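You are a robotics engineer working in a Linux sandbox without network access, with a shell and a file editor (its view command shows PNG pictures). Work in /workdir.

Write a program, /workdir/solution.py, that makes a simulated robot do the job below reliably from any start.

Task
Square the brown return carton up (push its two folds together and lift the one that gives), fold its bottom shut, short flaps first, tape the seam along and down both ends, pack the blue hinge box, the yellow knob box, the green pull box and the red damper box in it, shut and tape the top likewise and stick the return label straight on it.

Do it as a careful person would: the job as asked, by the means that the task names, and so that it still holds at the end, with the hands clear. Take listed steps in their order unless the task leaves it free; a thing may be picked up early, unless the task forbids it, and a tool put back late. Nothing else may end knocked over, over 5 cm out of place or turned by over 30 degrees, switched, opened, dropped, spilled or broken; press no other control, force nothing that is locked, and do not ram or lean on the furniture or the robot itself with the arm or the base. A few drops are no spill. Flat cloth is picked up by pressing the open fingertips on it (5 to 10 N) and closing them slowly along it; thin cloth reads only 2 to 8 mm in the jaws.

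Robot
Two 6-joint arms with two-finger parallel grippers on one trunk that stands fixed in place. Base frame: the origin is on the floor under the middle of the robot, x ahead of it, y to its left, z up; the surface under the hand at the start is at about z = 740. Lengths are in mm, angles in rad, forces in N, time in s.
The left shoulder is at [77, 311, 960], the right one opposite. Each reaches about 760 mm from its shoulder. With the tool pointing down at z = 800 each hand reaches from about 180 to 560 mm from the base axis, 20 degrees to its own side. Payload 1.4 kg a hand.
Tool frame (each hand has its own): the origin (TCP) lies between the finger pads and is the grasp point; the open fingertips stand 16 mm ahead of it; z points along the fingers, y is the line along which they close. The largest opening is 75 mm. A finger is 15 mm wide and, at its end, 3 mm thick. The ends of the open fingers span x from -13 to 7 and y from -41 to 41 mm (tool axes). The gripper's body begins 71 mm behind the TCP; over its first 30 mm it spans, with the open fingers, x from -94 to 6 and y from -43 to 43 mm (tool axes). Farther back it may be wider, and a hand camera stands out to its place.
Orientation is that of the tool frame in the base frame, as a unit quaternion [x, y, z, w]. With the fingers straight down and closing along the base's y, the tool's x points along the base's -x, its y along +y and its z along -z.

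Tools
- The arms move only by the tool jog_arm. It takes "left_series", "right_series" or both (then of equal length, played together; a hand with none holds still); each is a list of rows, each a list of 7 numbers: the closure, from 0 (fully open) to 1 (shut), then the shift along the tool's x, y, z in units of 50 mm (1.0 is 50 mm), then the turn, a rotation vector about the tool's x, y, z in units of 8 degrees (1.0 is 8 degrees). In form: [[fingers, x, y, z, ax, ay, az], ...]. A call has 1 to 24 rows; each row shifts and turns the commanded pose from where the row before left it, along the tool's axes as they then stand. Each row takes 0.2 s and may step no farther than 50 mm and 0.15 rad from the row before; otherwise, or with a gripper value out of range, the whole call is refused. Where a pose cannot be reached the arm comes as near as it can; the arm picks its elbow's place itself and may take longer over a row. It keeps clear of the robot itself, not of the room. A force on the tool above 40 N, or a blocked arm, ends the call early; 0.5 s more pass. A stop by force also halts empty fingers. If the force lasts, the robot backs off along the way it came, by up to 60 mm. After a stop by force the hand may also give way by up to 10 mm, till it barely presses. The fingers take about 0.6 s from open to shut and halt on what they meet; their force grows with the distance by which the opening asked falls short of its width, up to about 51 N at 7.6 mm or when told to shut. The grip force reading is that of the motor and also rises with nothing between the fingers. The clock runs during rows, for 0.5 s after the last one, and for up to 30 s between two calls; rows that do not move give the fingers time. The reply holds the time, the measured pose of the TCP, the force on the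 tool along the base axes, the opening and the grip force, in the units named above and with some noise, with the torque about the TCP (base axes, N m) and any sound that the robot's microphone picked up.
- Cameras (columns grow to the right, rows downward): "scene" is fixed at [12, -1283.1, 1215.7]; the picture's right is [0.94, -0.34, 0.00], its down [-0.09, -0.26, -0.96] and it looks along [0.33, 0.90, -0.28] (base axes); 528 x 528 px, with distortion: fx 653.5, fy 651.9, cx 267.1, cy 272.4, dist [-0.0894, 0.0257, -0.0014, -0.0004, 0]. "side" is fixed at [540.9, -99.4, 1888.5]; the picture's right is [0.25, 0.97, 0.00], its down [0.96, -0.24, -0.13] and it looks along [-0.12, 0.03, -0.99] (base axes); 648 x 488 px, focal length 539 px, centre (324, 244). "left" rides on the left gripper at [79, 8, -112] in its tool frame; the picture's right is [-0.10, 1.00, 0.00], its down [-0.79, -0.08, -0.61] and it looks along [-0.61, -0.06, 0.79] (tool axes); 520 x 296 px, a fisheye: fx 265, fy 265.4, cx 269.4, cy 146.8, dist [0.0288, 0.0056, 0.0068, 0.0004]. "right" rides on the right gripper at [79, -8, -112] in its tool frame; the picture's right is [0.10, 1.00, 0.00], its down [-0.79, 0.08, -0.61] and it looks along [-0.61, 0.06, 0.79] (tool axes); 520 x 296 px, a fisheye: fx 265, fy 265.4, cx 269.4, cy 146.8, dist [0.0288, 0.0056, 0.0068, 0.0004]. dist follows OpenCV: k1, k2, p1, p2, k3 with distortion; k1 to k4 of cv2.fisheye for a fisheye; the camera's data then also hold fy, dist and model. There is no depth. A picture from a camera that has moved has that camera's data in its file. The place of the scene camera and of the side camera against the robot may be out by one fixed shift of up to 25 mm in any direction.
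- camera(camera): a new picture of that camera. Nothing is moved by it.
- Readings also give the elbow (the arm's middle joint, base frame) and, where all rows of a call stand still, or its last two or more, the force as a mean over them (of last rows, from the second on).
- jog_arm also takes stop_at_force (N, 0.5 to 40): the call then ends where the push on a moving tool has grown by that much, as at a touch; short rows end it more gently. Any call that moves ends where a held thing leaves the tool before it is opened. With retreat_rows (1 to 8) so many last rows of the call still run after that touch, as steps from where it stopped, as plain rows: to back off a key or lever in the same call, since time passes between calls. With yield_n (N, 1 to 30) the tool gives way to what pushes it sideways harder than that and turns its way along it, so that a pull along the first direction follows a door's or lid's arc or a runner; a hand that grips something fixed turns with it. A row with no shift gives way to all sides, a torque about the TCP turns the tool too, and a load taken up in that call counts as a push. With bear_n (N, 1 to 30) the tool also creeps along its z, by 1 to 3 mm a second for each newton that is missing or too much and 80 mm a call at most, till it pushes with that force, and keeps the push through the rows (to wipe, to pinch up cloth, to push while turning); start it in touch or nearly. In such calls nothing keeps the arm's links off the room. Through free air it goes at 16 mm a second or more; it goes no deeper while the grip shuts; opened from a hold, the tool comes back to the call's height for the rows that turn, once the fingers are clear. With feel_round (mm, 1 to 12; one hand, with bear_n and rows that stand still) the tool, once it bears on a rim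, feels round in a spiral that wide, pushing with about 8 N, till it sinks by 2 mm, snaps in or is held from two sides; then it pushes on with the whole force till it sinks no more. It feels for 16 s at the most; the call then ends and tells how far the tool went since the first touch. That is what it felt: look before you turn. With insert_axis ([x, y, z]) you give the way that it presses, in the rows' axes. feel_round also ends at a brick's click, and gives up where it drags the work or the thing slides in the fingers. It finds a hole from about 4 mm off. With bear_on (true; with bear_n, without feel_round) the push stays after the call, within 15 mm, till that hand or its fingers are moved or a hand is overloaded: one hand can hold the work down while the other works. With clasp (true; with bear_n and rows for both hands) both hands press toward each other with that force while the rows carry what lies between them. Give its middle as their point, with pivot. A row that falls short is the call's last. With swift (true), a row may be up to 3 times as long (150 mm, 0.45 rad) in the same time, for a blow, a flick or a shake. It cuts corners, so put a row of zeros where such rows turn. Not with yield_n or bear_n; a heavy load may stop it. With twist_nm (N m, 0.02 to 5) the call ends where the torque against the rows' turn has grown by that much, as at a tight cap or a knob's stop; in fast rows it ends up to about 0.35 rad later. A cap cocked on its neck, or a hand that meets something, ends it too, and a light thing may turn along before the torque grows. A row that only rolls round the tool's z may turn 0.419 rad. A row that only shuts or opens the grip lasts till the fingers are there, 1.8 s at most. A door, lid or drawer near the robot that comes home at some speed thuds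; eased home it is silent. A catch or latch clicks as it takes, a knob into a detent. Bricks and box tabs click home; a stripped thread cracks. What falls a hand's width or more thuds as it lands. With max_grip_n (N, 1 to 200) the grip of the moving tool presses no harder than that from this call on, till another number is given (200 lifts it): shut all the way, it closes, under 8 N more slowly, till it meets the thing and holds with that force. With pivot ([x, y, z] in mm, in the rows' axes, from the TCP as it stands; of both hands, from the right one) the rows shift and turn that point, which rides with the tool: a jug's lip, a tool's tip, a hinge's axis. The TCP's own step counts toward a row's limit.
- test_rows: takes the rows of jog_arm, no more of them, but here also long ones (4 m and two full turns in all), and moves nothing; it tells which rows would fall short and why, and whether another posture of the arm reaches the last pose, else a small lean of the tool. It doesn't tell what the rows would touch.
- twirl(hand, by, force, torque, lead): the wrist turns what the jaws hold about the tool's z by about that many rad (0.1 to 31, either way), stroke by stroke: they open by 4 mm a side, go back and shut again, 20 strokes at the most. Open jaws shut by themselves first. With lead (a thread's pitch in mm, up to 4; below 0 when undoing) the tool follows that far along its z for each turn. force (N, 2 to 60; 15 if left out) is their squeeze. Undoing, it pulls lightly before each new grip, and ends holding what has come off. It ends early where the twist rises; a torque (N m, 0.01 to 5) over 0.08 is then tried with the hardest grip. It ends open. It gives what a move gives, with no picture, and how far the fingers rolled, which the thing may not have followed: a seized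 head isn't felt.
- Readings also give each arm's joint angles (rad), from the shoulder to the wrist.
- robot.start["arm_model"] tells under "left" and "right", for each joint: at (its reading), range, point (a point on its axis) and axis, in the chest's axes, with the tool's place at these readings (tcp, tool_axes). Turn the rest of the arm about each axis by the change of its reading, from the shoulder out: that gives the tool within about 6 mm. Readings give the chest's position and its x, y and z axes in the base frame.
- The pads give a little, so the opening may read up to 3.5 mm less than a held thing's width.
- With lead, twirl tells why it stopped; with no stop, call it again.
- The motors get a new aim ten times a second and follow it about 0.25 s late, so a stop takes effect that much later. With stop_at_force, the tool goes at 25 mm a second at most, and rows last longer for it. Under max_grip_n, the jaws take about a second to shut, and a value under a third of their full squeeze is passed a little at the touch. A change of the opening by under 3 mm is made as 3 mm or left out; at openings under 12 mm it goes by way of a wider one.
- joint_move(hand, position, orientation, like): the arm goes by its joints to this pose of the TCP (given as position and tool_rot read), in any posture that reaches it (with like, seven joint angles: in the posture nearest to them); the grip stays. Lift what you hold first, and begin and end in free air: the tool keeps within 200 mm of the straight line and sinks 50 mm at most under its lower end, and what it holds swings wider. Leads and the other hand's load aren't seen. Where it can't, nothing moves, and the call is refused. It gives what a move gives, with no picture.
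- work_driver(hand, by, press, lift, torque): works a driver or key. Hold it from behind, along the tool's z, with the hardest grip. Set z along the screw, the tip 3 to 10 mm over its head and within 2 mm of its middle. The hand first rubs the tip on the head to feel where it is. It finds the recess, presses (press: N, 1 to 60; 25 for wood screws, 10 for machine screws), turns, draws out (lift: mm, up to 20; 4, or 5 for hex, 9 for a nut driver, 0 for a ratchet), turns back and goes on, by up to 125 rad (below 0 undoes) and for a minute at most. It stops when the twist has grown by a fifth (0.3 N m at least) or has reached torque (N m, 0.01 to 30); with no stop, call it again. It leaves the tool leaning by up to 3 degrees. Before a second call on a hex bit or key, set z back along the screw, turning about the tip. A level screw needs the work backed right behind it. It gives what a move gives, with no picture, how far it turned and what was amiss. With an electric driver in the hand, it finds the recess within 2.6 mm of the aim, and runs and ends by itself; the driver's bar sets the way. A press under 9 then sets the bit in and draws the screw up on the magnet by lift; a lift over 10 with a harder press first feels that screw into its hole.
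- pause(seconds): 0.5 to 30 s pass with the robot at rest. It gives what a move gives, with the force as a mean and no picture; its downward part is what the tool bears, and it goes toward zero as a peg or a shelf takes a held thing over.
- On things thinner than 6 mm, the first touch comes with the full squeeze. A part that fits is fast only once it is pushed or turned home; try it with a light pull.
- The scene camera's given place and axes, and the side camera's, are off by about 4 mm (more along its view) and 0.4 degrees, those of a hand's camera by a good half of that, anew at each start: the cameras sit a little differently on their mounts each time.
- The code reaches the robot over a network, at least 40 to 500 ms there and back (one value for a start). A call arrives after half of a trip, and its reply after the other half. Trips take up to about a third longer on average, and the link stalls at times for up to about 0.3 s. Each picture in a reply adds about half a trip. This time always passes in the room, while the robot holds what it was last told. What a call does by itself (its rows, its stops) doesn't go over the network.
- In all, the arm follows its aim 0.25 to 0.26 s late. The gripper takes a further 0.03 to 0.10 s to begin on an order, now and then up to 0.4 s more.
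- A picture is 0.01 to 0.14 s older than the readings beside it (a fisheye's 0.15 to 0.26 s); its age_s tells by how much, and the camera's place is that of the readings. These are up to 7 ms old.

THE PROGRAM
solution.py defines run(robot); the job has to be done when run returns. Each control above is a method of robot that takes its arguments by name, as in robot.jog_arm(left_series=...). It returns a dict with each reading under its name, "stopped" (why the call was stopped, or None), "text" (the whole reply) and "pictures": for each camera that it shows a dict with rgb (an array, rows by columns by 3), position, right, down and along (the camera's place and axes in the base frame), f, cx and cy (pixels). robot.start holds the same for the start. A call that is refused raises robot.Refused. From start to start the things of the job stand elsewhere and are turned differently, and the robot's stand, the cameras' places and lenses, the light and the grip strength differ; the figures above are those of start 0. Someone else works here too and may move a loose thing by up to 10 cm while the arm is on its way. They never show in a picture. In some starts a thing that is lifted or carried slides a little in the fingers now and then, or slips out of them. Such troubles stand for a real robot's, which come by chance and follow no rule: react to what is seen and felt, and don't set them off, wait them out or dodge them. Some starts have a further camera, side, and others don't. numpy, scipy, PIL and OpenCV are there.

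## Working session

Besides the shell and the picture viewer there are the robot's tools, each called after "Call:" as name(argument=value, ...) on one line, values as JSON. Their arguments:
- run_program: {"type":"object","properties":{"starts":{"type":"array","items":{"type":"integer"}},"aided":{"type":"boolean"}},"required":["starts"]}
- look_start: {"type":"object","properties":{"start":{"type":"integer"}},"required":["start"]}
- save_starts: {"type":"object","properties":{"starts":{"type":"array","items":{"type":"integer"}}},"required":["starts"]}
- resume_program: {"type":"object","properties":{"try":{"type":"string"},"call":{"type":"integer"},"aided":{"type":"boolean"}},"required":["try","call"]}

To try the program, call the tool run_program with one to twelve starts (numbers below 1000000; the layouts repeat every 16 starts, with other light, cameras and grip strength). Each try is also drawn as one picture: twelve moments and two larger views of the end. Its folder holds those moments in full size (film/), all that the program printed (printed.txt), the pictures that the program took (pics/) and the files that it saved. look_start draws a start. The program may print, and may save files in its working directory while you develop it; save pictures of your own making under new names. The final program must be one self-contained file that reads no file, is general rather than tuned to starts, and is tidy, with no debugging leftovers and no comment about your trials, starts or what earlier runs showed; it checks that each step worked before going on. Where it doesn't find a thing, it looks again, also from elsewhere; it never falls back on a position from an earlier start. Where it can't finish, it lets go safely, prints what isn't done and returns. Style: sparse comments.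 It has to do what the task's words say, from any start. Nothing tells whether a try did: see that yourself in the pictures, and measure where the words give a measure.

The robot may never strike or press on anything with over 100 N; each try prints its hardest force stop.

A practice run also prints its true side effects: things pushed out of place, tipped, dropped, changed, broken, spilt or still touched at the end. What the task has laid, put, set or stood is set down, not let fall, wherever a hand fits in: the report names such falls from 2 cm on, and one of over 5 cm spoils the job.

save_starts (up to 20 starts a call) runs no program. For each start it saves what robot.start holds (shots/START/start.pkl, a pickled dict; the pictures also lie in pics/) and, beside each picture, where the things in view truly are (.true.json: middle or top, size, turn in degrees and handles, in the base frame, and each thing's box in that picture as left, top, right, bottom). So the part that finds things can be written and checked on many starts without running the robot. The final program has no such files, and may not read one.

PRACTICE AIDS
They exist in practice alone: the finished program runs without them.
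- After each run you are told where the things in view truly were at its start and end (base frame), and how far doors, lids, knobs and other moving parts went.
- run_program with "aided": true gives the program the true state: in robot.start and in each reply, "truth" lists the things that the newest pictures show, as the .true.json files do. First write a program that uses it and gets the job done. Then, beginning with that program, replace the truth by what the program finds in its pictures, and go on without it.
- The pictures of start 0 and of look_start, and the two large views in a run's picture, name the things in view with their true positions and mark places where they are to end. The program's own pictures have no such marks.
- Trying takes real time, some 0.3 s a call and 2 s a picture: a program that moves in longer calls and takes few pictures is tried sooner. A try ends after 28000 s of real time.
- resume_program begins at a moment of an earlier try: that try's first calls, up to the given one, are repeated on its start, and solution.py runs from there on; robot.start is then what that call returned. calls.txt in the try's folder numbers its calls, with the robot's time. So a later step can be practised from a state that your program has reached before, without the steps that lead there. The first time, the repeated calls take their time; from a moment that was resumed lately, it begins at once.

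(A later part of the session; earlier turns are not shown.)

```bash
cd /workdir; cat src/a_geom.py src/b_arm.py src/c_rig.py
```

```text
"""Sets up, packs, tapes and labels the return carton. Lengths in mm, angles in degrees unless they are joints."""
import re
from collections import namedtuple
from functools import cached_property
from heapq import heappop, heappush
from itertools import combinations, product

import cv2
import numpy as np
from scipy.sparse import csr_matrix
from scipy.spatial.distance import cdist
from scipy.spatial.transform import Rotation

X, Y, Z = np.eye(3)
NONE = np.zeros(3)
rad, deg, norm = np.radians, np.degrees, np.linalg.norm


class Trouble(Exception):
    """A step did not go as planned."""


# ---------------------------------------------------------------- geometry

def vec(*a):
    return np.array(a, float)


def unit(v):
    return v / (norm(v, axis=-1, keepdims=True) + 1e-12)


def sin(a):
    return np.sin(rad(a))


def cos(a):
    return np.cos(rad(a))


def wrap(a, period=360):
    return (a + period / 2) % period - period / 2


def heading(v):
    return deg(np.arctan2(v[1], v[0]))


def spin(v):
    return Rotation.from_rotvec(v).as_matrix()


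def turn(axis, angle):
    return spin(axis * rad(angle))


def rotvec(R):
    return Rotation.from_matrix(R).as_rotvec()


def frame(z, x):
    z = unit(z)
    x = unit(x - z * (z @ x))
    return np.c_[x, np.cross(z, x), z]


def down(yaw=0, lean=0, side=0):
    """Fingers down; lean tips them toward yaw, side to the left of it."""
    return turn(Z, yaw) @ turn(X, side) @ turn(Y, -lean) @ np.diag([-1., 1, -1])


class Place(namedtuple('Place', 'p R')):
    """A frame; calling it turns own coordinates into base coordinates."""

    def __call__(self, *a):
        return self.p + np.asarray(a[0] if len(a) == 1 else a, float) @ self.R.T

    def local(self, points):
        return (points - self.p) @ self.R

    def block(self, low, high):
        low, high = vec(*low), vec(*high)
        return Place(self((low + high) / 2), self.R), (high - low) / 2

    @property
    def yaw(self):
        return heading(self.R[:, 0])


def place(x, y, z, yaw=0):
    return Place(vec(x, y, z), turn(Z, yaw))


def distance(points, block):
    middle, half = block
    d = np.abs(middle.local(points)) - half
    return norm(np.maximum(d, 0), axis=-1) + np.minimum(d.max(-1), 0)


class Aim(namedtuple('Aim', 'point R at force torque', defaults=(NONE, NONE, NONE))):
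    """The tool's point `at` is to be at `point` and exert `force` there."""

    @property
    def tcp(self):
        return self.point - self.R @ self.at

    def by(self, shift):
        return self._replace(point=self.point + shift)

    def back(self, way):
        return self.by(-way * self.R[:, 2])

    def push(self, force, torque=NONE):
        return self._replace(force=force, torque=torque)

    def about(self, at):
        lever = self.R @ (self.at - at)
        return Aim(self.point - lever, self.R, at, self.force, self.torque + np.cross(lever, self.force) / 1000)


def between(a, b, step, swing, n=0):
    a = a.about(b.at)
    r = rotvec(b.R @ a.R.T)
    n = n or int(max(norm(b.point - a.point) / step, deg(norm(r)) / swing, norm(b.force - a.force) / 2) - 1e-6) + 1
    return [Aim(a.point + t * (b.point - a.point), spin(t * r) @ a.R, b.at, a.force + t * (b.force - a.force),
                a.torque + t * (b.torque - a.torque)) for t in np.arange(1, n + 1) / n]


def shortest(nodes, scale, clear):
    """A way from the first node to the second; scale turns their units into checked steps."""
    cost = cdist(nodes * scale, nodes * scale) + 2
    queue, reached = [(0, 0, [0, 0])], set()
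    for _ in range(4000):
        if not queue:
            break
        _, length, path = heappop(queue)
        a, b = path[-2:]
        if b in reached or not clear(np.linspace(nodes[a], nodes[b], int(cost[a, b]))).all():
            continue
        if b == 1:
            return nodes[path[1:]]
        reached.add(b)
        for c in set(range(len(nodes))) - reached:
            heappush(queue, (length + cost[b, c] + cost[c, 1], length + cost[b, c], path + [c]))
    return None


def ramp(*rows, step):
    """Rows filled in so that no column changes by more than its step."""
    rows = vec(*rows)
    return [row for a, b in zip(rows, rows[1:])
            for row in np.linspace(a, b, int(np.max(np.abs(b - a) / step) - 1e-6) + 2)[1:]]


def choose(options, rate, enough, least, what):
    """The first option that is good enough, or else the best."""
    best, mark = None, least
    for option in options:
        value = rate(option)
        if value >= enough:
            return option
        if value > mark:
            best, mark = option, value
    if best is None:
        raise Trouble(f'no room or reach {what}')
    return best


# ---------------------------------------------------------------- the arms

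UPPER, FORE, WRIST, CRANK = 264, 252.2, 74.1, rad(13.76)
ROLL_POINT = vec(-44, 0, -166.3)
RANGE = rad(vec([-148, 173], [-88, 118], [2, 175], [-88, 88], [2, 178], [-118, 118]))
STIFFNESS = vec(80, 80, 80, 10, 10, 10)
BACKLASH = rad(vec(.25, .45, .52, .45, .45, .43))
FLEX = rad(vec(0, .04, .04, .33, .6, 0))
TIP = vec(0, 0, 15)
OPENING = 75
FINGER_ENDS = range(9, 15)
TABLE = 740

Chain = namedtuple('Chain', 'p R points axes')


class Arm:
    def __init__(self, name, reading):
        self.name, self.sign = name, 1 if name == 'left' else -1
        self.base = vec(*reading['chest position']) + vec(60, 300 * self.sign, 0)
        self.lens = vec(79, 8 * self.sign, -112)
        self.closure, self.adrift, self.pull = 0., False, NONE
        self.tune(np.zeros(21))
        self.hold()
        self.read(reading)
        self.rebase()

    def tune(self, faults):
        self.faults = faults
        self.offset, self.mount, self.optics, tilt, shift = np.split(faults, (6, 12, 16, 18))
        self.seat = Place(self.base + shift, spin(np.r_[tilt, 0]))

    def hold(self, weight=0, centre=NONE, balls=()):
        self.weight, self.centre, self.balls = weight, centre, np.reshape(balls, (-1, 4))

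    def read(self, reading):
        key = self.name + '_'
        self.told = Place(vec(*reading[key + 'position']), Rotation.from_quat(reading[key + 'tool_rot']).as_matrix())
        self.told_q = vec(*reading[key + 'joint angles'])[[0, 1, 3, 4, 5, 6]]
        if self.name == 'left':
            self.told_q = self.told_q * vec(-1, 1, 1, 1, -1, -1) + vec(0, 0, 0, 0, np.pi, 0)
        self.opening, self.force = reading[key + 'opening'], vec(*reading[key + 'wrist_force'])

    def rebase(self):
        self.sent, self.aim, self.aim_q, self.play = self.told, Aim(*self.pose), self.q, np.zeros(6)

    def chain(self, q, told=False):
        seat = Place(self.base, np.eye(3)) if told else self.seat
        q, (ahead, left, up) = np.moveaxis(q, -1, 0)[..., None], seat.R.T
        out, across = np.cos(q[0]) * ahead + np.sin(q[0]) * left, np.cos(q[0]) * left - np.sin(q[0]) * ahead
        upper, fore, wrist = (np.sin(a) * out + np.cos(a) * up for a in (q[1], q[1] + q[2] - CRANK, q[1] + q[2] + q[3]))
        points = np.cumsum([seat.p + 0 * out, 20 * out, UPPER * upper, FORE * fore, WRIST * wrist, 0 * out], 0)
        below = np.cross(across, wrist)
        z, flank = np.sin(q[4]) * wrist + np.cos(q[4]) * across, np.sin(q[4]) * across - np.cos(q[4]) * wrist
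        R = np.stack([np.cos(q[5]) * below + np.sin(q[5]) * flank, np.cos(q[5]) * flank - np.sin(q[5]) * below, z], -1)
        axes = np.stack([up + 0 * out, across, across, across, below, z], -2)
        return Chain(points[5] - R @ ROLL_POINT, R, np.moveaxis(points, 0, -2), axes)

    def joints(self, aim):
        w = self.seat.local(aim.tcp + aim.R @ ROLL_POINT)
        q0 = np.arctan2(w[1], w[0])
        c, s = np.cos(q0), np.sin(q0)
        L = vec([c, s, 0], [-s, c, 0], [0, 0, 1]) @ self.seat.R.T @ aim.R
        pitch = np.arctan2(-L[2, 2], L[0, 2])
        out, up = np.hypot(w[0], w[1]) - 20 - WRIST * np.cos(pitch), w[2] + WRIST * np.sin(pitch)
        d = np.hypot(out, up)
        lift, bend = np.arccos(np.clip([(d ** 2 + UPPER ** 2 - FORE ** 2) / (2 * d * UPPER),
                                        (d ** 2 - UPPER ** 2 - FORE ** 2) / (2 * UPPER * FORE)], -1, 1))
        q1, q2 = np.arctan2(out, up) - lift, bend + CRANK
        below = vec(-np.sin(pitch), 0, -np.cos(pitch)) @ L
        return vec(q0, q1, q2, wrap(pitch + np.pi / 2 - q1 - q2, 2 * np.pi), np.arccos(np.clip(L[1, 2], -1, 1)),
                   np.arctan2(-below[1], below[0]))

    def leeway(self, q):
        """Degrees left to a joint's end, a straight elbow or a locked wrist."""
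        q = q - self.offset
        limits = RANGE + rad(vec([0, 0], [0, 0], [20, 0], [0, 0], [6, -6], [0, 0]))
        return deg(np.minimum(q - limits[:, 0], limits[:, 1] - q)).min(-1)

    def reach(self, *aims):
        return min(self.leeway(self.joints(a)) for a in aims)

    def levers(self, chain, point):
        return np.cross(chain.axes, point - chain.points)

    def bearing(self, chain):
        return self.levers(chain, chain.p + chain.R @ self.centre)[:, 2] * self.weight / 1000

    def error(self, q):
        """True joint angles minus the motors' readings."""
        c = self.chain(q)
        links = [((c.points[1] + c.points[2]) / 2, 13.7, 1), ((c.points[2] + c.points[3]) / 2, 9.8, 2),
                 (c.points[4], 4.9, 3), (c.p + c.R @ vec(-45, 0, -100), 8.8, 5)]
        own = sum(self.levers(c, p)[:, 2] * weight * (np.arange(6) <= last) for p, weight, last in links) / 1000
        return self.offset - FLEX * (own + self.bearing(c))

    @property
    def q(self):
        return self.told_q + self.error(self.told_q)

    @property
    def pose(self):
        told, true = self.chain(self.told_q, True), self.chain(self.q)
        return Place(self.told.p + true.p - told.p, true.R @ told.R.T @ self.told.R)

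    def command(self, aim):
        """The motors' pose that brings the soft, slack arm to aim."""
        q = self.joints(aim)
        change = q - self.aim_q
        most = np.maximum(1, np.abs(self.play) - np.abs(change) / rad(3))
        self.play = np.clip(self.play + change / rad(.25), -most, most)
        self.aim, self.aim_q = aim, q
        c = self.chain(q)
        torque = self.levers(c, aim.point) @ aim.force / 1000 + c.axes @ aim.torque + self.bearing(c)
        q = q - self.error(q) + torque / STIFFNESS + BACKLASH * self.play
        return Place(*self.chain(np.clip(q, RANGE[:, 0] + .005, RANGE[:, 1] - .005), True)[:2])

    def compliance(self, point):
        levers = self.levers(self.chain(self.aim_q), point)
        return levers.T @ (levers / STIFFNESS[:, None]) / 1000

    def gaze(self, target, way, R):
        """The aim that has target that far from the camera, in the free part of its picture."""
        return Aim(target, R, self.lens + way * vec(-.45, -.045 * self.sign, .89))

    def body(self, q, closure=None):
        """Centres and radii of balls that cover the arm and what it holds."""
        gap = OPENING / 2 * (1 - (self.closure if closure is None else closure))
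        finger = [(0, 2, 10, 6), (-3, 3, -4, 10), (-10, 4, -24, 15), (-8, 6, -52, 15), (-34, 6, -52, 18)]
        hand = [(x, s * min(gap + y, 44 - r), z, r) for x, y, z, r in finger for s in (-1, 1)]
        hand += [(x, y, -92, 22) for x in (-15, -44, -73) for y in (-30, 0, 30)]
        hand += [(-44, 0, -128, 38), (-44, 0, -170, 42), (15, 0, -122, 14), (45, 0, -124, 14), (*self.lens - 9 * Z, 22)]
        hand = np.vstack([hand, self.balls])
        c = self.chain(q)
        shoulder, elbow, wrist = (c.points[..., i, :] for i in (1, 2, 3))
        fore = unit(wrist - elbow)
        top = np.cross(fore, c.axes[..., 1, :])
        links = [(shoulder + t * (elbow - shoulder), r) for t, r in ((.4, 36), (.7, 36), (1, 48))]
        links += [(elbow + a * fore + b * top, r) for a, b, r in ((10, 55, 48), (80, 40, 40), (135, 28, 32),
                                                                  (190, 15, 36), (FORE, 0, 42))]
        links += [(c.points[..., 4, :] - a * c.axes[..., 4, :], r) for a, r in ((0, 42), (60, 38))]
        centres = c.p[..., None, :] + hand[:, :3] @ np.swapaxes(c.R, -1, -2)
        return np.concatenate([np.stack([p for p, _ in links], -2), centres], -2), np.r_[[r for _, r in links], hand[:, 3]]


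class Rig:
    """Moves the arms in true coordinates, round what is known of the room."""

    def __init__(self, robot):
        self.robot = robot
        self.arms = self.left, self.right = Arm('left', robot.start), Arm('right', robot.start)
        self.random = np.random.default_rng(0)
        chest = place(*robot.start['chest position'])
        self.room = {'robot': [chest.block((-150, -440, -190), (160, 440, -102)),
                               chest.block((-85, -40, -100), (-5, 40, 700))],
                     'table': [chest.block((160, -900, -400), (1200, 900, TABLE - chest.p[2]))]}

    def other(self, arm):
        return self.right if arm is self.left else self.left

    def call(self, control, **args):
        try:
            reply = getattr(self.robot, control)(**args)
        except self.robot.Refused as refusal:
            raise Trouble(f'{control} was refused: {refusal}')
        if 'left_position' in reply:
            for arm in self.arms:
                arm.read(reply)
        return reply

    def wait(self, seconds):
        self.call('pause', seconds=seconds)

    def play(self, paths, **options):
        """Runs one list of aims for each arm in step with each other."""
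        goals = [{arm: arm.command(path[min(i, len(path) - 1)]) for arm, path in paths.items()}
                 for i in range(max(map(len, paths.values())))]
        before = {arm: arm.sent for arm in self.arms}
        while goals:
            series, owed = {arm.name + '_series': [] for arm in goals[0]}, []
            while goals and len(owed) < 24:
                owed.append(goals)
                steps = {arm: np.r_[arm.sent.local(to.p) / 50, deg(rotvec(arm.sent.R.T @ to.R)) / 8]
                         for arm, to in goals[0].items()}
                n = int(max(max(norm(step[:3]) / .98, norm(step[3:]) / 1.06) for step in steps.values())) + 1
                for arm, step in steps.items():
                    series[arm.name + '_series'].append([arm.closure, *(step / n).tolist()])
                    arm.sent = Place(arm.sent(step[:3] * 50 / n), arm.sent.R @ spin(rad(step[3:] * 8 / n)))
                goals = goals[n == 1:]
            reply = self.call('jog_arm', **series, **options)
            for arm in self.arms:
                if reply['stopped'] or any(k.startswith(arm.name) and 'out of reach' in k for k in reply):
                    arm.sent, arm.adrift = arm.told, True
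            if reply['stopped']:
                let_go = re.search(r'row (\d+) \((\w+) hand\): the held thing left', reply['stopped'])
                if let_go and getattr(self, let_go[2]).closure < .9:
                    goals = [{**before, **goal} for goal in owed[int(let_go[1]) - 1]]
                    continue
                for arm in self.arms:
                    arm.rebase()
                raise Trouble(reply['stopped'])

    def move(self, paths, step=40, swing=7.5, **options):
        """Straight lines through the aims; several arms reach their aims together."""
        rows = {arm: [] for arm in paths}
        for i in range(max(map(len, paths.values()))):
            legs = {arm: between((rows[arm] or [arm.aim])[-1], path[min(i, len(path) - 1)], step, swing)
                    for arm, path in paths.items()}
            n = max(map(len, legs.values()))
            for arm, leg in legs.items():
                rows[arm] += between((rows[arm] or [arm.aim])[-1], leg[-1], step, swing, n)
        self.play(rows, **options)

    def go(self, arm, *aims, **options):
        self.move({arm: aims}, **options)

    def grip(self, arm, closure, force=200):
        arm.closure = closure
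        self.play({arm: [arm.aim]}, max_grip_n=force)

    def miss(self, arm):
        return arm.aim.point - arm.pose(arm.aim.at)

    def settle(self, *arms):
        """Takes up the joints' slack in free air."""
        for _ in range(2):
            off = [arm for arm in arms if norm(self.miss(arm)) > 1.2]
            for arm in off:
                e = arm.aim_q - arm.q
                more = np.where(e * arm.play > 0, arm.play + e / BACKLASH, np.sign(e) * .8)
                arm.play = np.clip(np.where(np.abs(e) < rad(.08), arm.play, more), -4, 4)
            if off:
                self.play({arm: [arm.aim] for arm in off})

    def follow(self, paths, free=False, gain=.6, most=12):
        """Aim by aim, with a pull that grows against the miss; if free, only across the aim's force."""
        for i in range(max(map(len, paths.values()))):
            aims = {arm: path[min(i, len(path) - 1)] for arm, path in paths.items()}
            across = {arm: np.linalg.svd([aim.force])[2][1:] if free and aim.force.any() else np.eye(3)
                      for arm, aim in aims.items()}
            pull = {arm: axes.T @ axes @ arm.pull for arm, axes in across.items()}
            self.play({arm: [aim.push(aim.force + pull[arm], aim.torque)] for arm, aim in aims.items()})
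            for arm, axes in across.items():
                give = axes @ arm.compliance(arm.aim.point) @ axes.T + .3 * np.eye(len(axes))
                force = pull[arm] + gain * axes.T @ np.linalg.solve(give, axes @ self.miss(arm))
                arm.pull = force * min(1, most / (norm(force) + 1e-9))

    def gaps(self, arm, q, closure=None, skip=(), partner=None):
        """Room left between each ball of the arm and each obstacle; partner lists the other arm's aims."""
        centres, radii = arm.body(q, closure)
        gaps = [distance(centres, block) for name, blocks in self.room.items() if name not in skip for block in blocks]
        shoulder = norm(centres - arm.base, axis=-1) - 65
        shoulder[..., :2] = 1000
        gaps.append(shoulder)
        other = self.other(arm)
        for posture in [other.q] if partner is None else map(other.joints, partner):
            balls, size = other.body(posture)
            gaps.append((cdist(centres.reshape(-1, 3), balls) - size).min(1).reshape(centres.shape[:-1]))
        return np.stack(gaps, -1) - radii[:, None]

    def ease(self, arm, aims, closure=None, skip=(), partner=(), tips=True):
        """Above 0 where all aims are in reach and clear; larger is more comfortable."""
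        q = np.array([arm.joints(aim) for aim in aims])
        leeway = arm.leeway(q).min()
        if leeway < 0:
            return leeway - 100
        gaps = self.gaps(arm, q, closure, skip, partner)
        return min(2 * leeway, (gaps if tips else np.delete(gaps, FINGER_ENDS, 1)).min())

    def route(self, arm, goal, skip):
        ends = np.array([arm.q, goal])
        for margin, count in ((22, 0), (22, 120), (8, 300)):
            need = np.minimum(margin, self.gaps(arm, ends, skip=skip).min(0)) - 3

            def clear(q):
                return (self.gaps(arm, q, skip=skip) > need).all((-1, -2))

            nodes = [arm.joints(Aim(*arm.chain(q)[:2]).back(back).by(up * Z))
                     for q in ends for back, up in product((0, 50, 110), (0, 60, 140))]
            spread = self.random.choice([.1, .25, .5], (count, 1)) * vec(1, .7, .7, 1.2, 1.2, 1)
            mixed = ends[0] + np.clip(self.random.uniform(-.4, 1.4, (count, 1)), 0, 1) * (goal - ends[0])
            nodes = np.vstack([nodes, mixed + spread * self.random.normal(size=(count, 6))])
            nodes = np.vstack([ends, nodes[(arm.leeway(nodes) > 2) & clear(nodes)]])
            path = shortest(nodes, vec(2, 2, 1.5, 1, 1, .7) / .07, clear)
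            if path is not None:
                return path
        raise Trouble(f'the {arm.name} arm finds no free way')

    def travel(self, arm, aim, closure=None, skip=(), pace=1.):
        """Through free air to aim, by whatever way is clear."""
        if arm.reach(aim) < -2:
            raise Trouble(f'a place is out of the {arm.name} arm\'s reach')
        if arm.adrift:
            self.call('joint_move', hand=arm.name, position=arm.told.p.tolist(),
                      orientation=Rotation.from_matrix(arm.told.R).as_quat().tolist())
            arm.rebase()
            arm.adrift = False
        arm.closure, arm.pull = arm.closure if closure is None else closure, NONE
        path, rows = self.route(arm, arm.joints(aim), skip), []
        for a, b in zip(path, path[1:]):
            c = arm.chain(np.linspace(a, b, 21))
            rate = max(norm(np.diff(c.p, axis=0), axis=1).max() / 46,
                       norm(np.diff(c.R, axis=0), axis=(1, 2)).max() / .195, np.abs(b - a).max() / 5)
            c = arm.chain(np.linspace(a, b, int(20 * rate / pace) + 2))
            rows += [Aim(p, R) for p, R in zip(c.p, c.R)][0 if rows else 1:]
        self.play({arm: rows[:-1] + [aim]})
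```

```bash
cd /workdir; cat src/d_sight.py src/e_things.py src/g_eyes.py
```

```text
# ---------------------------------------------------------------- the hand cameras

TONES = vec([1 / 3, 1, 0], [1 / 3, -1, 1], [1 / 3, 0, -1])


class View:
    """A hand camera's picture; the arm's calibration tells where it was taken from."""

    def __init__(self, arm, other, picture):
        self.arm, self.rgb, self.cast = arm, picture['rgb'], NONE
        self.focal, self.centre = vec(picture['f'], picture['fy']), vec(picture['cx'], picture['cy'])
        angles = np.linspace(0, 1.4, 300)
        self.fisheye = angles, angles * (1 + angles[:, None] ** vec(2, 4, 6, 8) @ picture['dist'])
        axes = Rotation.from_matrix(np.c_[picture['right'], picture['down'], picture['along']]).as_matrix()
        self.mount = Place(arm.told.local(picture['position']), arm.told.R.T @ axes)
        chain, tool = arm.chain(arm.q), arm.pose
        self.q, self.slack = arm.q - arm.offset, (tool.p - chain.p, chain.R.T @ tool.R)
        self.locate()
        self.free = np.ones(self.rgb.shape[:2], np.uint8)
        for body in (arm, other):
            for ball, radius in zip(*body.body(body.q, 1 - body.opening / OPENING)):
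                way = norm(ball - self.eye.p)
                if way > radius + 8 and self.eye.local(ball)[2] > .2 * way:
                    cv2.circle(self.free, self.project(ball).astype(int).tolist(),
                               int(1.1 * self.focal[0] * np.arcsin(radius / way)), 0, -1)

    def locate(self):
        p, R = self.arm.chain(self.q + self.arm.offset)[:2]
        tool = Place(p + self.slack[0], R @ self.slack[1])
        self.eye = Place(tool(self.mount.p + self.arm.mount[:3]), tool.R @ spin(self.arm.mount[3:]) @ self.mount.R)

    @cached_property
    def tone(self):
        """Logarithms of brightness, red over green and green over blue."""
        return (np.log(cv2.GaussianBlur(self.rgb + np.float32(12), (0, 0), .6)) @ TONES).astype(np.float32)

    def sample(self, image, pixels):
        """The image's values at the pixels, and whether these are in plain view."""
        pixels = pixels.astype(np.float32)
        return cv2.remap(image, pixels, None, cv2.INTER_LINEAR), cv2.remap(self.free, pixels, None, cv2.INTER_NEAREST) > 0

    def bent(self):
        angles, radii = self.fisheye
        return angles, radii * (1 + self.arm.optics[0] + self.arm.optics[1] * angles ** 2)

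    def project(self, points):
        d = self.eye.local(points)
        radius = np.interp(np.arctan2(norm(d[..., :2], axis=-1), d[..., 2]), *self.bent())
        return unit(d[..., :2]) * radius[..., None] * self.focal + self.centre + self.arm.optics[2:]

    def rays(self, pixels):
        u = (pixels - self.centre - self.arm.optics[2:]) / self.focal
        angle = np.interp(norm(u, axis=-1), *self.bent()[::-1])[..., None]
        return np.concatenate([unit(u) * np.sin(angle), np.cos(angle)], -1) @ self.eye.R.T


def match(views):
    """Features of all views in one list, and pairs of them that look alike."""
    sift, pixels, looks, pairs = cv2.SIFT_create(900, contrastThreshold=.02, enable_precise_upscale=True), [], [], []
    for view in views:
        keys, d = sift.detectAndCompute(cv2.cvtColor(view.rgb, cv2.COLOR_RGB2GRAY), view.free)
        pixels.append(np.reshape([key.pt for key in keys], (-1, 2)))
        looks.append(np.sqrt(d / d.sum(1, keepdims=True)) if len(keys) > 8 else None)
    first = np.cumsum([0] + [len(p) for p in pixels])
    for i, j in combinations([i for i, d in enumerate(looks) if d is not None], 2):
        unlike = 1 - looks[i] @ looks[j].T
        best, rows = np.argpartition(unlike, 1, axis=1)[:, :2], np.arange(len(unlike))
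        good = (unlike[rows, best[:, 0]] < .6 * unlike[rows, best[:, 1]]) & (unlike.argmin(0)[best[:, 0]] == rows)
        if good.sum() >= 8:
            pairs += list(np.c_[first[i] + rows[good], first[j] + best[good, 0]])
    return pixels, np.reshape(pairs, (-1, 2))


FAULTS = np.r_[rad([.7, .35, .3, 3, 2, 2.2]), [2.2] * 3, [.004] * 3, .005, .005, 2, 2, .0035, .0035, 10, 6, 6]
JITTER = rad(vec(.12, .05, .05, .06, .08, .05))


def calibrate(arms, views):
    """Finds the faults of joints, cameras and shoulders for which the views agree; gives the points they agree on."""
    pixels, pairs = match(views)
    owner, size = np.repeat(np.arange(len(views)), [len(p) for p in pixels]), len(FAULTS)
    share = np.c_[np.kron([[view.arm is arm for arm in arms] for view in views], np.diag(FAULTS)),
                  np.kron(np.eye(len(views)), np.eye(size, 6) * JITTER)]
    columns = (owner[pairs][..., None] * size + np.arange(size)).ravel()

    def lines(faults):
        found = []
        for view, own, spots in zip(views, faults.reshape(-1, size), pixels):
            view.arm.tune(own)
            view.locate()
            found.append(np.stack(np.broadcast_arrays(view.eye.p, view.rays(spots))))
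        return np.hstack(found)[:, pairs.T].swapaxes(0, 1)

    def error(a, b):
        across = np.cross(a[0] - b[0], a[1])
        return 265 * (across * b[1]).sum(1) / np.hypot(norm(across, axis=1), norm(np.cross(a[0] - b[0], b[1]), axis=1))

    x = np.zeros(share.shape[1])
    for scale in (25, 15, 8, 4, 2, 1, .7, .7):
        a, b = lines(share @ x)
        e = error(a, b)
        moved = [lines(share @ x + np.tile(d, len(views))) for d in np.diag(FAULTS) / 1000]
        slope = (np.array([(error(c, b), error(a, d)) for c, d in moved]).T - e[:, None, None]) * 1000 / FAULTS
        slope = csr_matrix((slope.ravel(), columns, np.arange(len(e) + 1) * 2 * size), (len(e), len(share)))
        for _ in range(4):
            weighed = slope.T.multiply(1 / ((1 + (e / scale) ** 2) * .7 * scale) ** 2).tocsr()
            step = np.linalg.solve(share.T @ (weighed @ slope) @ share + np.eye(len(x)), share.T @ (weighed @ e) + x)
            x, e = x - step, e - slope @ (share @ step)
    a, b = lines(share @ x)
    for arm, own in zip(arms, x[:2 * size].reshape(2, -1)):
        arm.tune(own * FAULTS)
    normal = np.cross(a[1], b[1])
    way = (np.cross(b[0] - a[0], b[1]) * normal).sum(1) / ((normal ** 2).sum(1) + 1e-9)
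    return (a[0] + way[:, None] * a[1])[(np.abs(error(a, b)) < .7) & (norm(normal, axis=1) > .25)]


# Shapes are stacks of plates, each given by a corner and its two neighbours.

STEPS = (np.arange(6) + .5) / 6
CORNERS = vec([1, 0, 0], [0, 1, 0], [-1, 1, 1], [0, 0, 1])
SIDES = np.roll(CORNERS, -1, 0) - CORNERS
RIMS = (CORNERS[:, None] + STEPS[:, None] * SIDES[:, None]).reshape(-1, 3)


def plate(corner, u, v):
    return vec(*corner) + vec(NONE, u, v)


def solid(low, high):
    size = np.diag(np.subtract(high, low))
    return np.array([plate(corner, way * size[i - 1], way * size[i - 2]) for corner, way in ((low, 1), (high, -1))
                     for i in range(3)])


def depth(eye, rays, plates):
    """How far each ray runs until it meets a plate."""
    u, v = plates[:, 1] - plates[:, 0], plates[:, 2] - plates[:, 0]
    into = np.linalg.inv(np.stack([u, v, np.cross(u, v)], 1))
    start, way = (eye - plates[:, 0])[:, None] @ into, rays @ into
    run = -start[..., 2] / (way[..., 2] + 1e-18)
    inside = (np.abs(start + run[..., None] * way - .5)[..., :2].max(-1) <= .5) & (run > 0)
    return np.where(inside, run, np.inf).min(0)


class Edges:
    """The contrast that the views show across the outline of shape(x), by the offset from it in pixels."""

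    def __init__(self, views, shape, x, contrast, offsets, creases=0, covers=()):
        plates = shape(x)
        points = (RIMS @ np.array([plates] + [shape(x + .1 * d) for d in np.eye(len(x))])).reshape(len(x) + 1, -1, 3)
        along = np.repeat(SIDES @ plates, len(STEPS), 1).reshape(-1, 3)
        found = [(0 * offsets[None], 0 * x[None], vec(.3), [True])]
        for view in views:
            eye, pixels = view.eye.p, view.project(points)
            normal = unit(view.project(points[0] + .01 * along) - pixels[0])[:, ::-1] * (1, -1)
            before, after = (depth(eye, view.rays(pixels[0] + side * normal), plates) for side in (-1, 1))
            sign, way = np.isfinite(before) * 1. - np.isfinite(after), norm(points[0] - eye, axis=1)
            inner = (sign == 0) & (np.minimum(before, after) > way - 8) & (creases > 0)
            use = ((sign != 0) | inner) & view.sample(view.free, pixels[:1])[1][0]
            if len(covers):
                use &= depth(eye, unit(points[0] - eye), covers) > way - 8
            if not use.any():
                continue
            (a, a_seen), (b, b_seen) = (view.sample(view.tone, pixels[0, use, None] + (offsets[:, None] + side)
                                                    * normal[use, None]) for side in (-1, 1))
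            outline = np.tanh(np.maximum(sign[use, None] * ((a - b) @ contrast), 0))
            crease = creases * np.tanh(5 * np.abs(a - b)[..., 0])
            found.append((np.where(inner[use, None], crease, outline) * a_seen * b_seen,
                          (10 * (pixels[1:] - pixels[0]) * normal).sum(-1).T[use],
                          np.minimum(norm(along[use], axis=1) / way[use], .25), sign[use] != 0))
        self.offsets = offsets
        self.strength, self.slope, self.weight, self.outer = map(np.concatenate, zip(*found))

    def scores(self, changes, blur):
        smooth = cv2.blur(self.strength, (blur, 1))
        at = np.interp(changes @ self.slope.T, self.offsets, np.arange(len(self.offsets))).round().astype(int)
        return smooth[np.arange(len(smooth)), at] @ self.weight / self.weight.sum()

    def draw(self, change, stray, spread, widths):
        """Draws the change on to the nearest edges, in ever narrower windows."""
        for width in widths:
            off = self.offsets - (self.slope @ change)[:, None]
            pull = self.strength ** 2 * np.exp(-.5 * (off / width) ** 2)
            weighed = self.slope.T * (8 * self.weight * pull.max(1) / width)
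            change = change + np.linalg.solve(weighed @ self.slope + np.diag(spread ** -2.), weighed @ (
                (pull * off).sum(1) / (pull.sum(1) + 1e-9)) - (stray + change) / spread ** 2)
        return change


def fit(views, shape, starts, spread, contrast, **options):
    """The x near one of the starts that lays shape(x) on the views' edges, and the share of its outline that shows."""
    spread = vec(*spread)
    grid = vec(*product(*[np.linspace(-s, s, n) for s, n in zip(spread, (13, 13, 9))]))
    grid = np.pad(grid, ((0, 0), (0, len(spread) - 3)))

    def rough(start):
        scores = Edges(views, shape, start, contrast, np.arange(-50., 51), **options).scores(grid, 5)
        return scores.max(), start + grid[scores.argmax()]

    def fine(x):
        mean = x
        for widths in ((5, 5, 4, 4, 3, 3), (3, 2.5, 2, 2, 2, 2), (2, 1.5, 1.5, 1.5, 1.5, 1.5)):
            edges = Edges(views, shape, x, contrast, np.arange(-12, 12.1, .5), **options)
            x = x + edges.draw(0 * x, x - mean, spread, widths)
        edges = Edges(views, shape, x, contrast, vec(-1, 0, 1), **options)
        return np.average(edges.strength.max(1), weights=edges.weight * edges.outer), x

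    best = sorted((rough(vec(*start)) for start in starts), key=lambda found: -found[0])[:3]
    return max((fine(x) for _, x in best), key=lambda found: found[0])[::-1]


GRID = np.stack(np.mgrid[60:1100:4, -860:860:4, :1], -1)[:, :, 0].astype(float)


def mosaic(views, z, likeness, step=1):
    """A map of likeness(tone) at height z over the table."""
    points, total, weights = GRID[::step, ::step] + (TABLE + z) * Z, 0, 1e-3
    for view in views:
        values, seen = view.sample(likeness(view.tone - view.cast).astype(np.float32), view.project(points))
        way = view.eye.p - points
        weight = seen * (way[..., 2] * 400 / (way ** 2).sum(-1)) ** 3
        total, weights = total + weight * values, weights + weight
    return (total / weights).astype(np.float32)


def whiten(views):
    """Gives each view the tone that the bare table has in it."""
    points = GRID[60:190:3, 100:340:3] + TABLE * Z
    tones = np.ma.masked_invalid([np.where(seen[..., None], tone, np.nan)
                                  for tone, seen in (view.sample(view.tone, view.project(points)) for view in views)])
    tones, casts = tones.reshape(len(views), -1, 3), np.zeros((len(views), 1, 3))
    for _ in range(3):
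        common = np.ma.median(tones - casts, 0)
        bare = (common[:, 0] > np.ma.median(common[:, 0])).filled(False)
        casts = np.ma.median((tones - common)[:, bare], 1, keepdims=True).filled(0)
    for view, cast in zip(views, casts[:, 0] + np.ma.median(common[bare], 0).filled(0)):
        view.cast = cast


def spotted(chart, plates, yaws, count=2):
    """The likeliest x, y and yaw of the shape on a map."""
    size, found = int(norm(plates[..., :2], axis=-1).max() / 3) + 14, []
    for yaw in yaws:
        stamp = np.zeros((2 * size + 1,) * 2, np.float32)
        for corners in CORNERS @ place(0, 0, 0, yaw)(plates):
            cv2.fillConvexPoly(stamp, (corners[:, 1::-1] / 4 + size).round().astype(np.int32), 1)
        scores = cv2.filter2D(chart, -1, stamp - cv2.GaussianBlur(stamp, (0, 0), 4), borderType=cv2.BORDER_CONSTANT)
        found.append((scores.max(), *GRID.reshape(-1, 3)[scores.argmax(), :2], yaw))
    return [vec(*f[1:]) for f in sorted(found, reverse=True)[:count]]
# ---------------------------------------------------------------- the things

CARD, FLAP, WALL = 3.5, 76, 101
HALF_W, HALF_L = 78.5, 113.5
BOXES = {'green': vec(125, 40, 30), 'blue': vec(100, 55, 38), 'red': vec(70, 45, 28), 'yellow': vec(75, 50, 38)}
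FAR, LEFT, NEAR, RIGHT = 0, 90, 180, 270
ROLLER, ROLLER_RADIUS, GUN_WEIGHT, GUN_HEIGHT = vec(141, -50, 0), 12, 5.2, TABLE + 29
GUN_BALLS = vec(*[(x, -17, 0, 22) for x in (-135, -105, -75, -45)], (15, 8.5, 0, 56), (75, -10, -5, 28),
                (112, -26, 0, 27), (141, -50, 0, 16))


def flap(rim, side, angle):
    """The frame on a flap's hinge: x is its outward normal, z runs to its edge."""
    R = rim.R @ turn(Z, side)
    return Place(rim.p + R @ (vec(HALF_L - CARD, 0, -CARD) if side % 180 else vec(HALF_W - CARD, 0, 0)),
                 R @ turn(Y, -angle))


class GunGrip:
    """A grip on the handle of the lying gun, with the camera toward its nose or its tail."""

    def __init__(self, along, lean, to_nose):
        self.tool = Place(vec(along, -17, -7), down(180 * to_nose, lean))
        self.roller = self.tool.local(ROLLER)
        self.load = GUN_WEIGHT, self.tool.local(vec(-6, -10, 0)), np.c_[self.tool.local(GUN_BALLS[:, :3]), GUN_BALLS[:, 3]]

    def on(self, gun):
        return Aim(gun(self.tool.p), gun.R @ self.tool.R)

    def rolling(self, top, y, z, steep, facing=0, force=0):
        """The roller at y, z over the seam; it presses down, or to the right as facing grows."""
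        R = top.R @ turn(Z, -90) @ turn(Y, steep) @ turn(X, 90) @ self.tool.R
        return Aim(top(0, y, z), R, self.roller, top.R @ vec(0, -sin(facing), -cos(facing)) * force)


TAPING = GunGrip(-56, 4, True)


class Eyes(Rig):
    def rest(self, *arms):
        for arm in arms:
            self.travel(arm, Aim(vec(270, 460 * arm.sign, 980), down(35 * arm.sign, 15)))

    def look(self, arm):
        self.wait(.5)
        return View(arm, self.other(arm), self.call('camera', camera=arm.name)['pictures'][arm.name])

    def sweep(self, arm):
        """Views of the arm's side of the table, from postures that differ as much as they can."""
        aims, postures = [], [arm.q]
        for x, y in [*product((330, 520, 720), (-40, 250, 520))] * 2:
            target, options = vec(x, y * arm.sign, TABLE + 30), []
            for way, yaw, lean, side in self.random.uniform((280, -75, -25, -35), (480, 75, 55, 35), (400, 4)):
                aim = arm.gaze(target, way, down(heading(target - arm.base) + yaw, lean, side))
                if len(options) < 12 and self.ease(arm, [aim], 1, partner=None) > 20:
                    options.append(aim)
            if options:
                aims.append(max(options, key=lambda aim: norm(arm.joints(aim) - postures, axis=1).min()))
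                postures.append(arm.joints(aims[-1]))
        views = []
        while aims:
            self.travel(arm, aims.pop(np.argmin([norm(arm.joints(aim) - arm.q) for aim in aims])), 1)
            views.append(self.look(arm))
        self.rest(arm)
        return views

    def carton_lies(self, lying, length):
        self.carton = lying
        half = (length + FLAP) / 2
        self.room['carton'] = [lying.block((-half, -HALF_L, 0), (half, HALF_L, 2 * HALF_W))]

    def carton_stands(self, spot, height, flaps):
        self.carton = spot
        self.room['carton'] = [spot.block((-HALF_W, -HALF_L, 0), (HALF_W, HALF_L, height + flaps))]

    def box_lies(self, name, box):
        self.room[name] = [box.block(-BOXES[name] / 2, BOXES[name] / 2)]

    def gun_lies(self, gun):
        self.room['gun'] = [gun.block((-153, -29, -29), (-33, -5, 20)), gun.block((-40, -46, -29), (70, 63, 29)),
                            gun.block((70, -62, -29), (153, 0, 29))]
```

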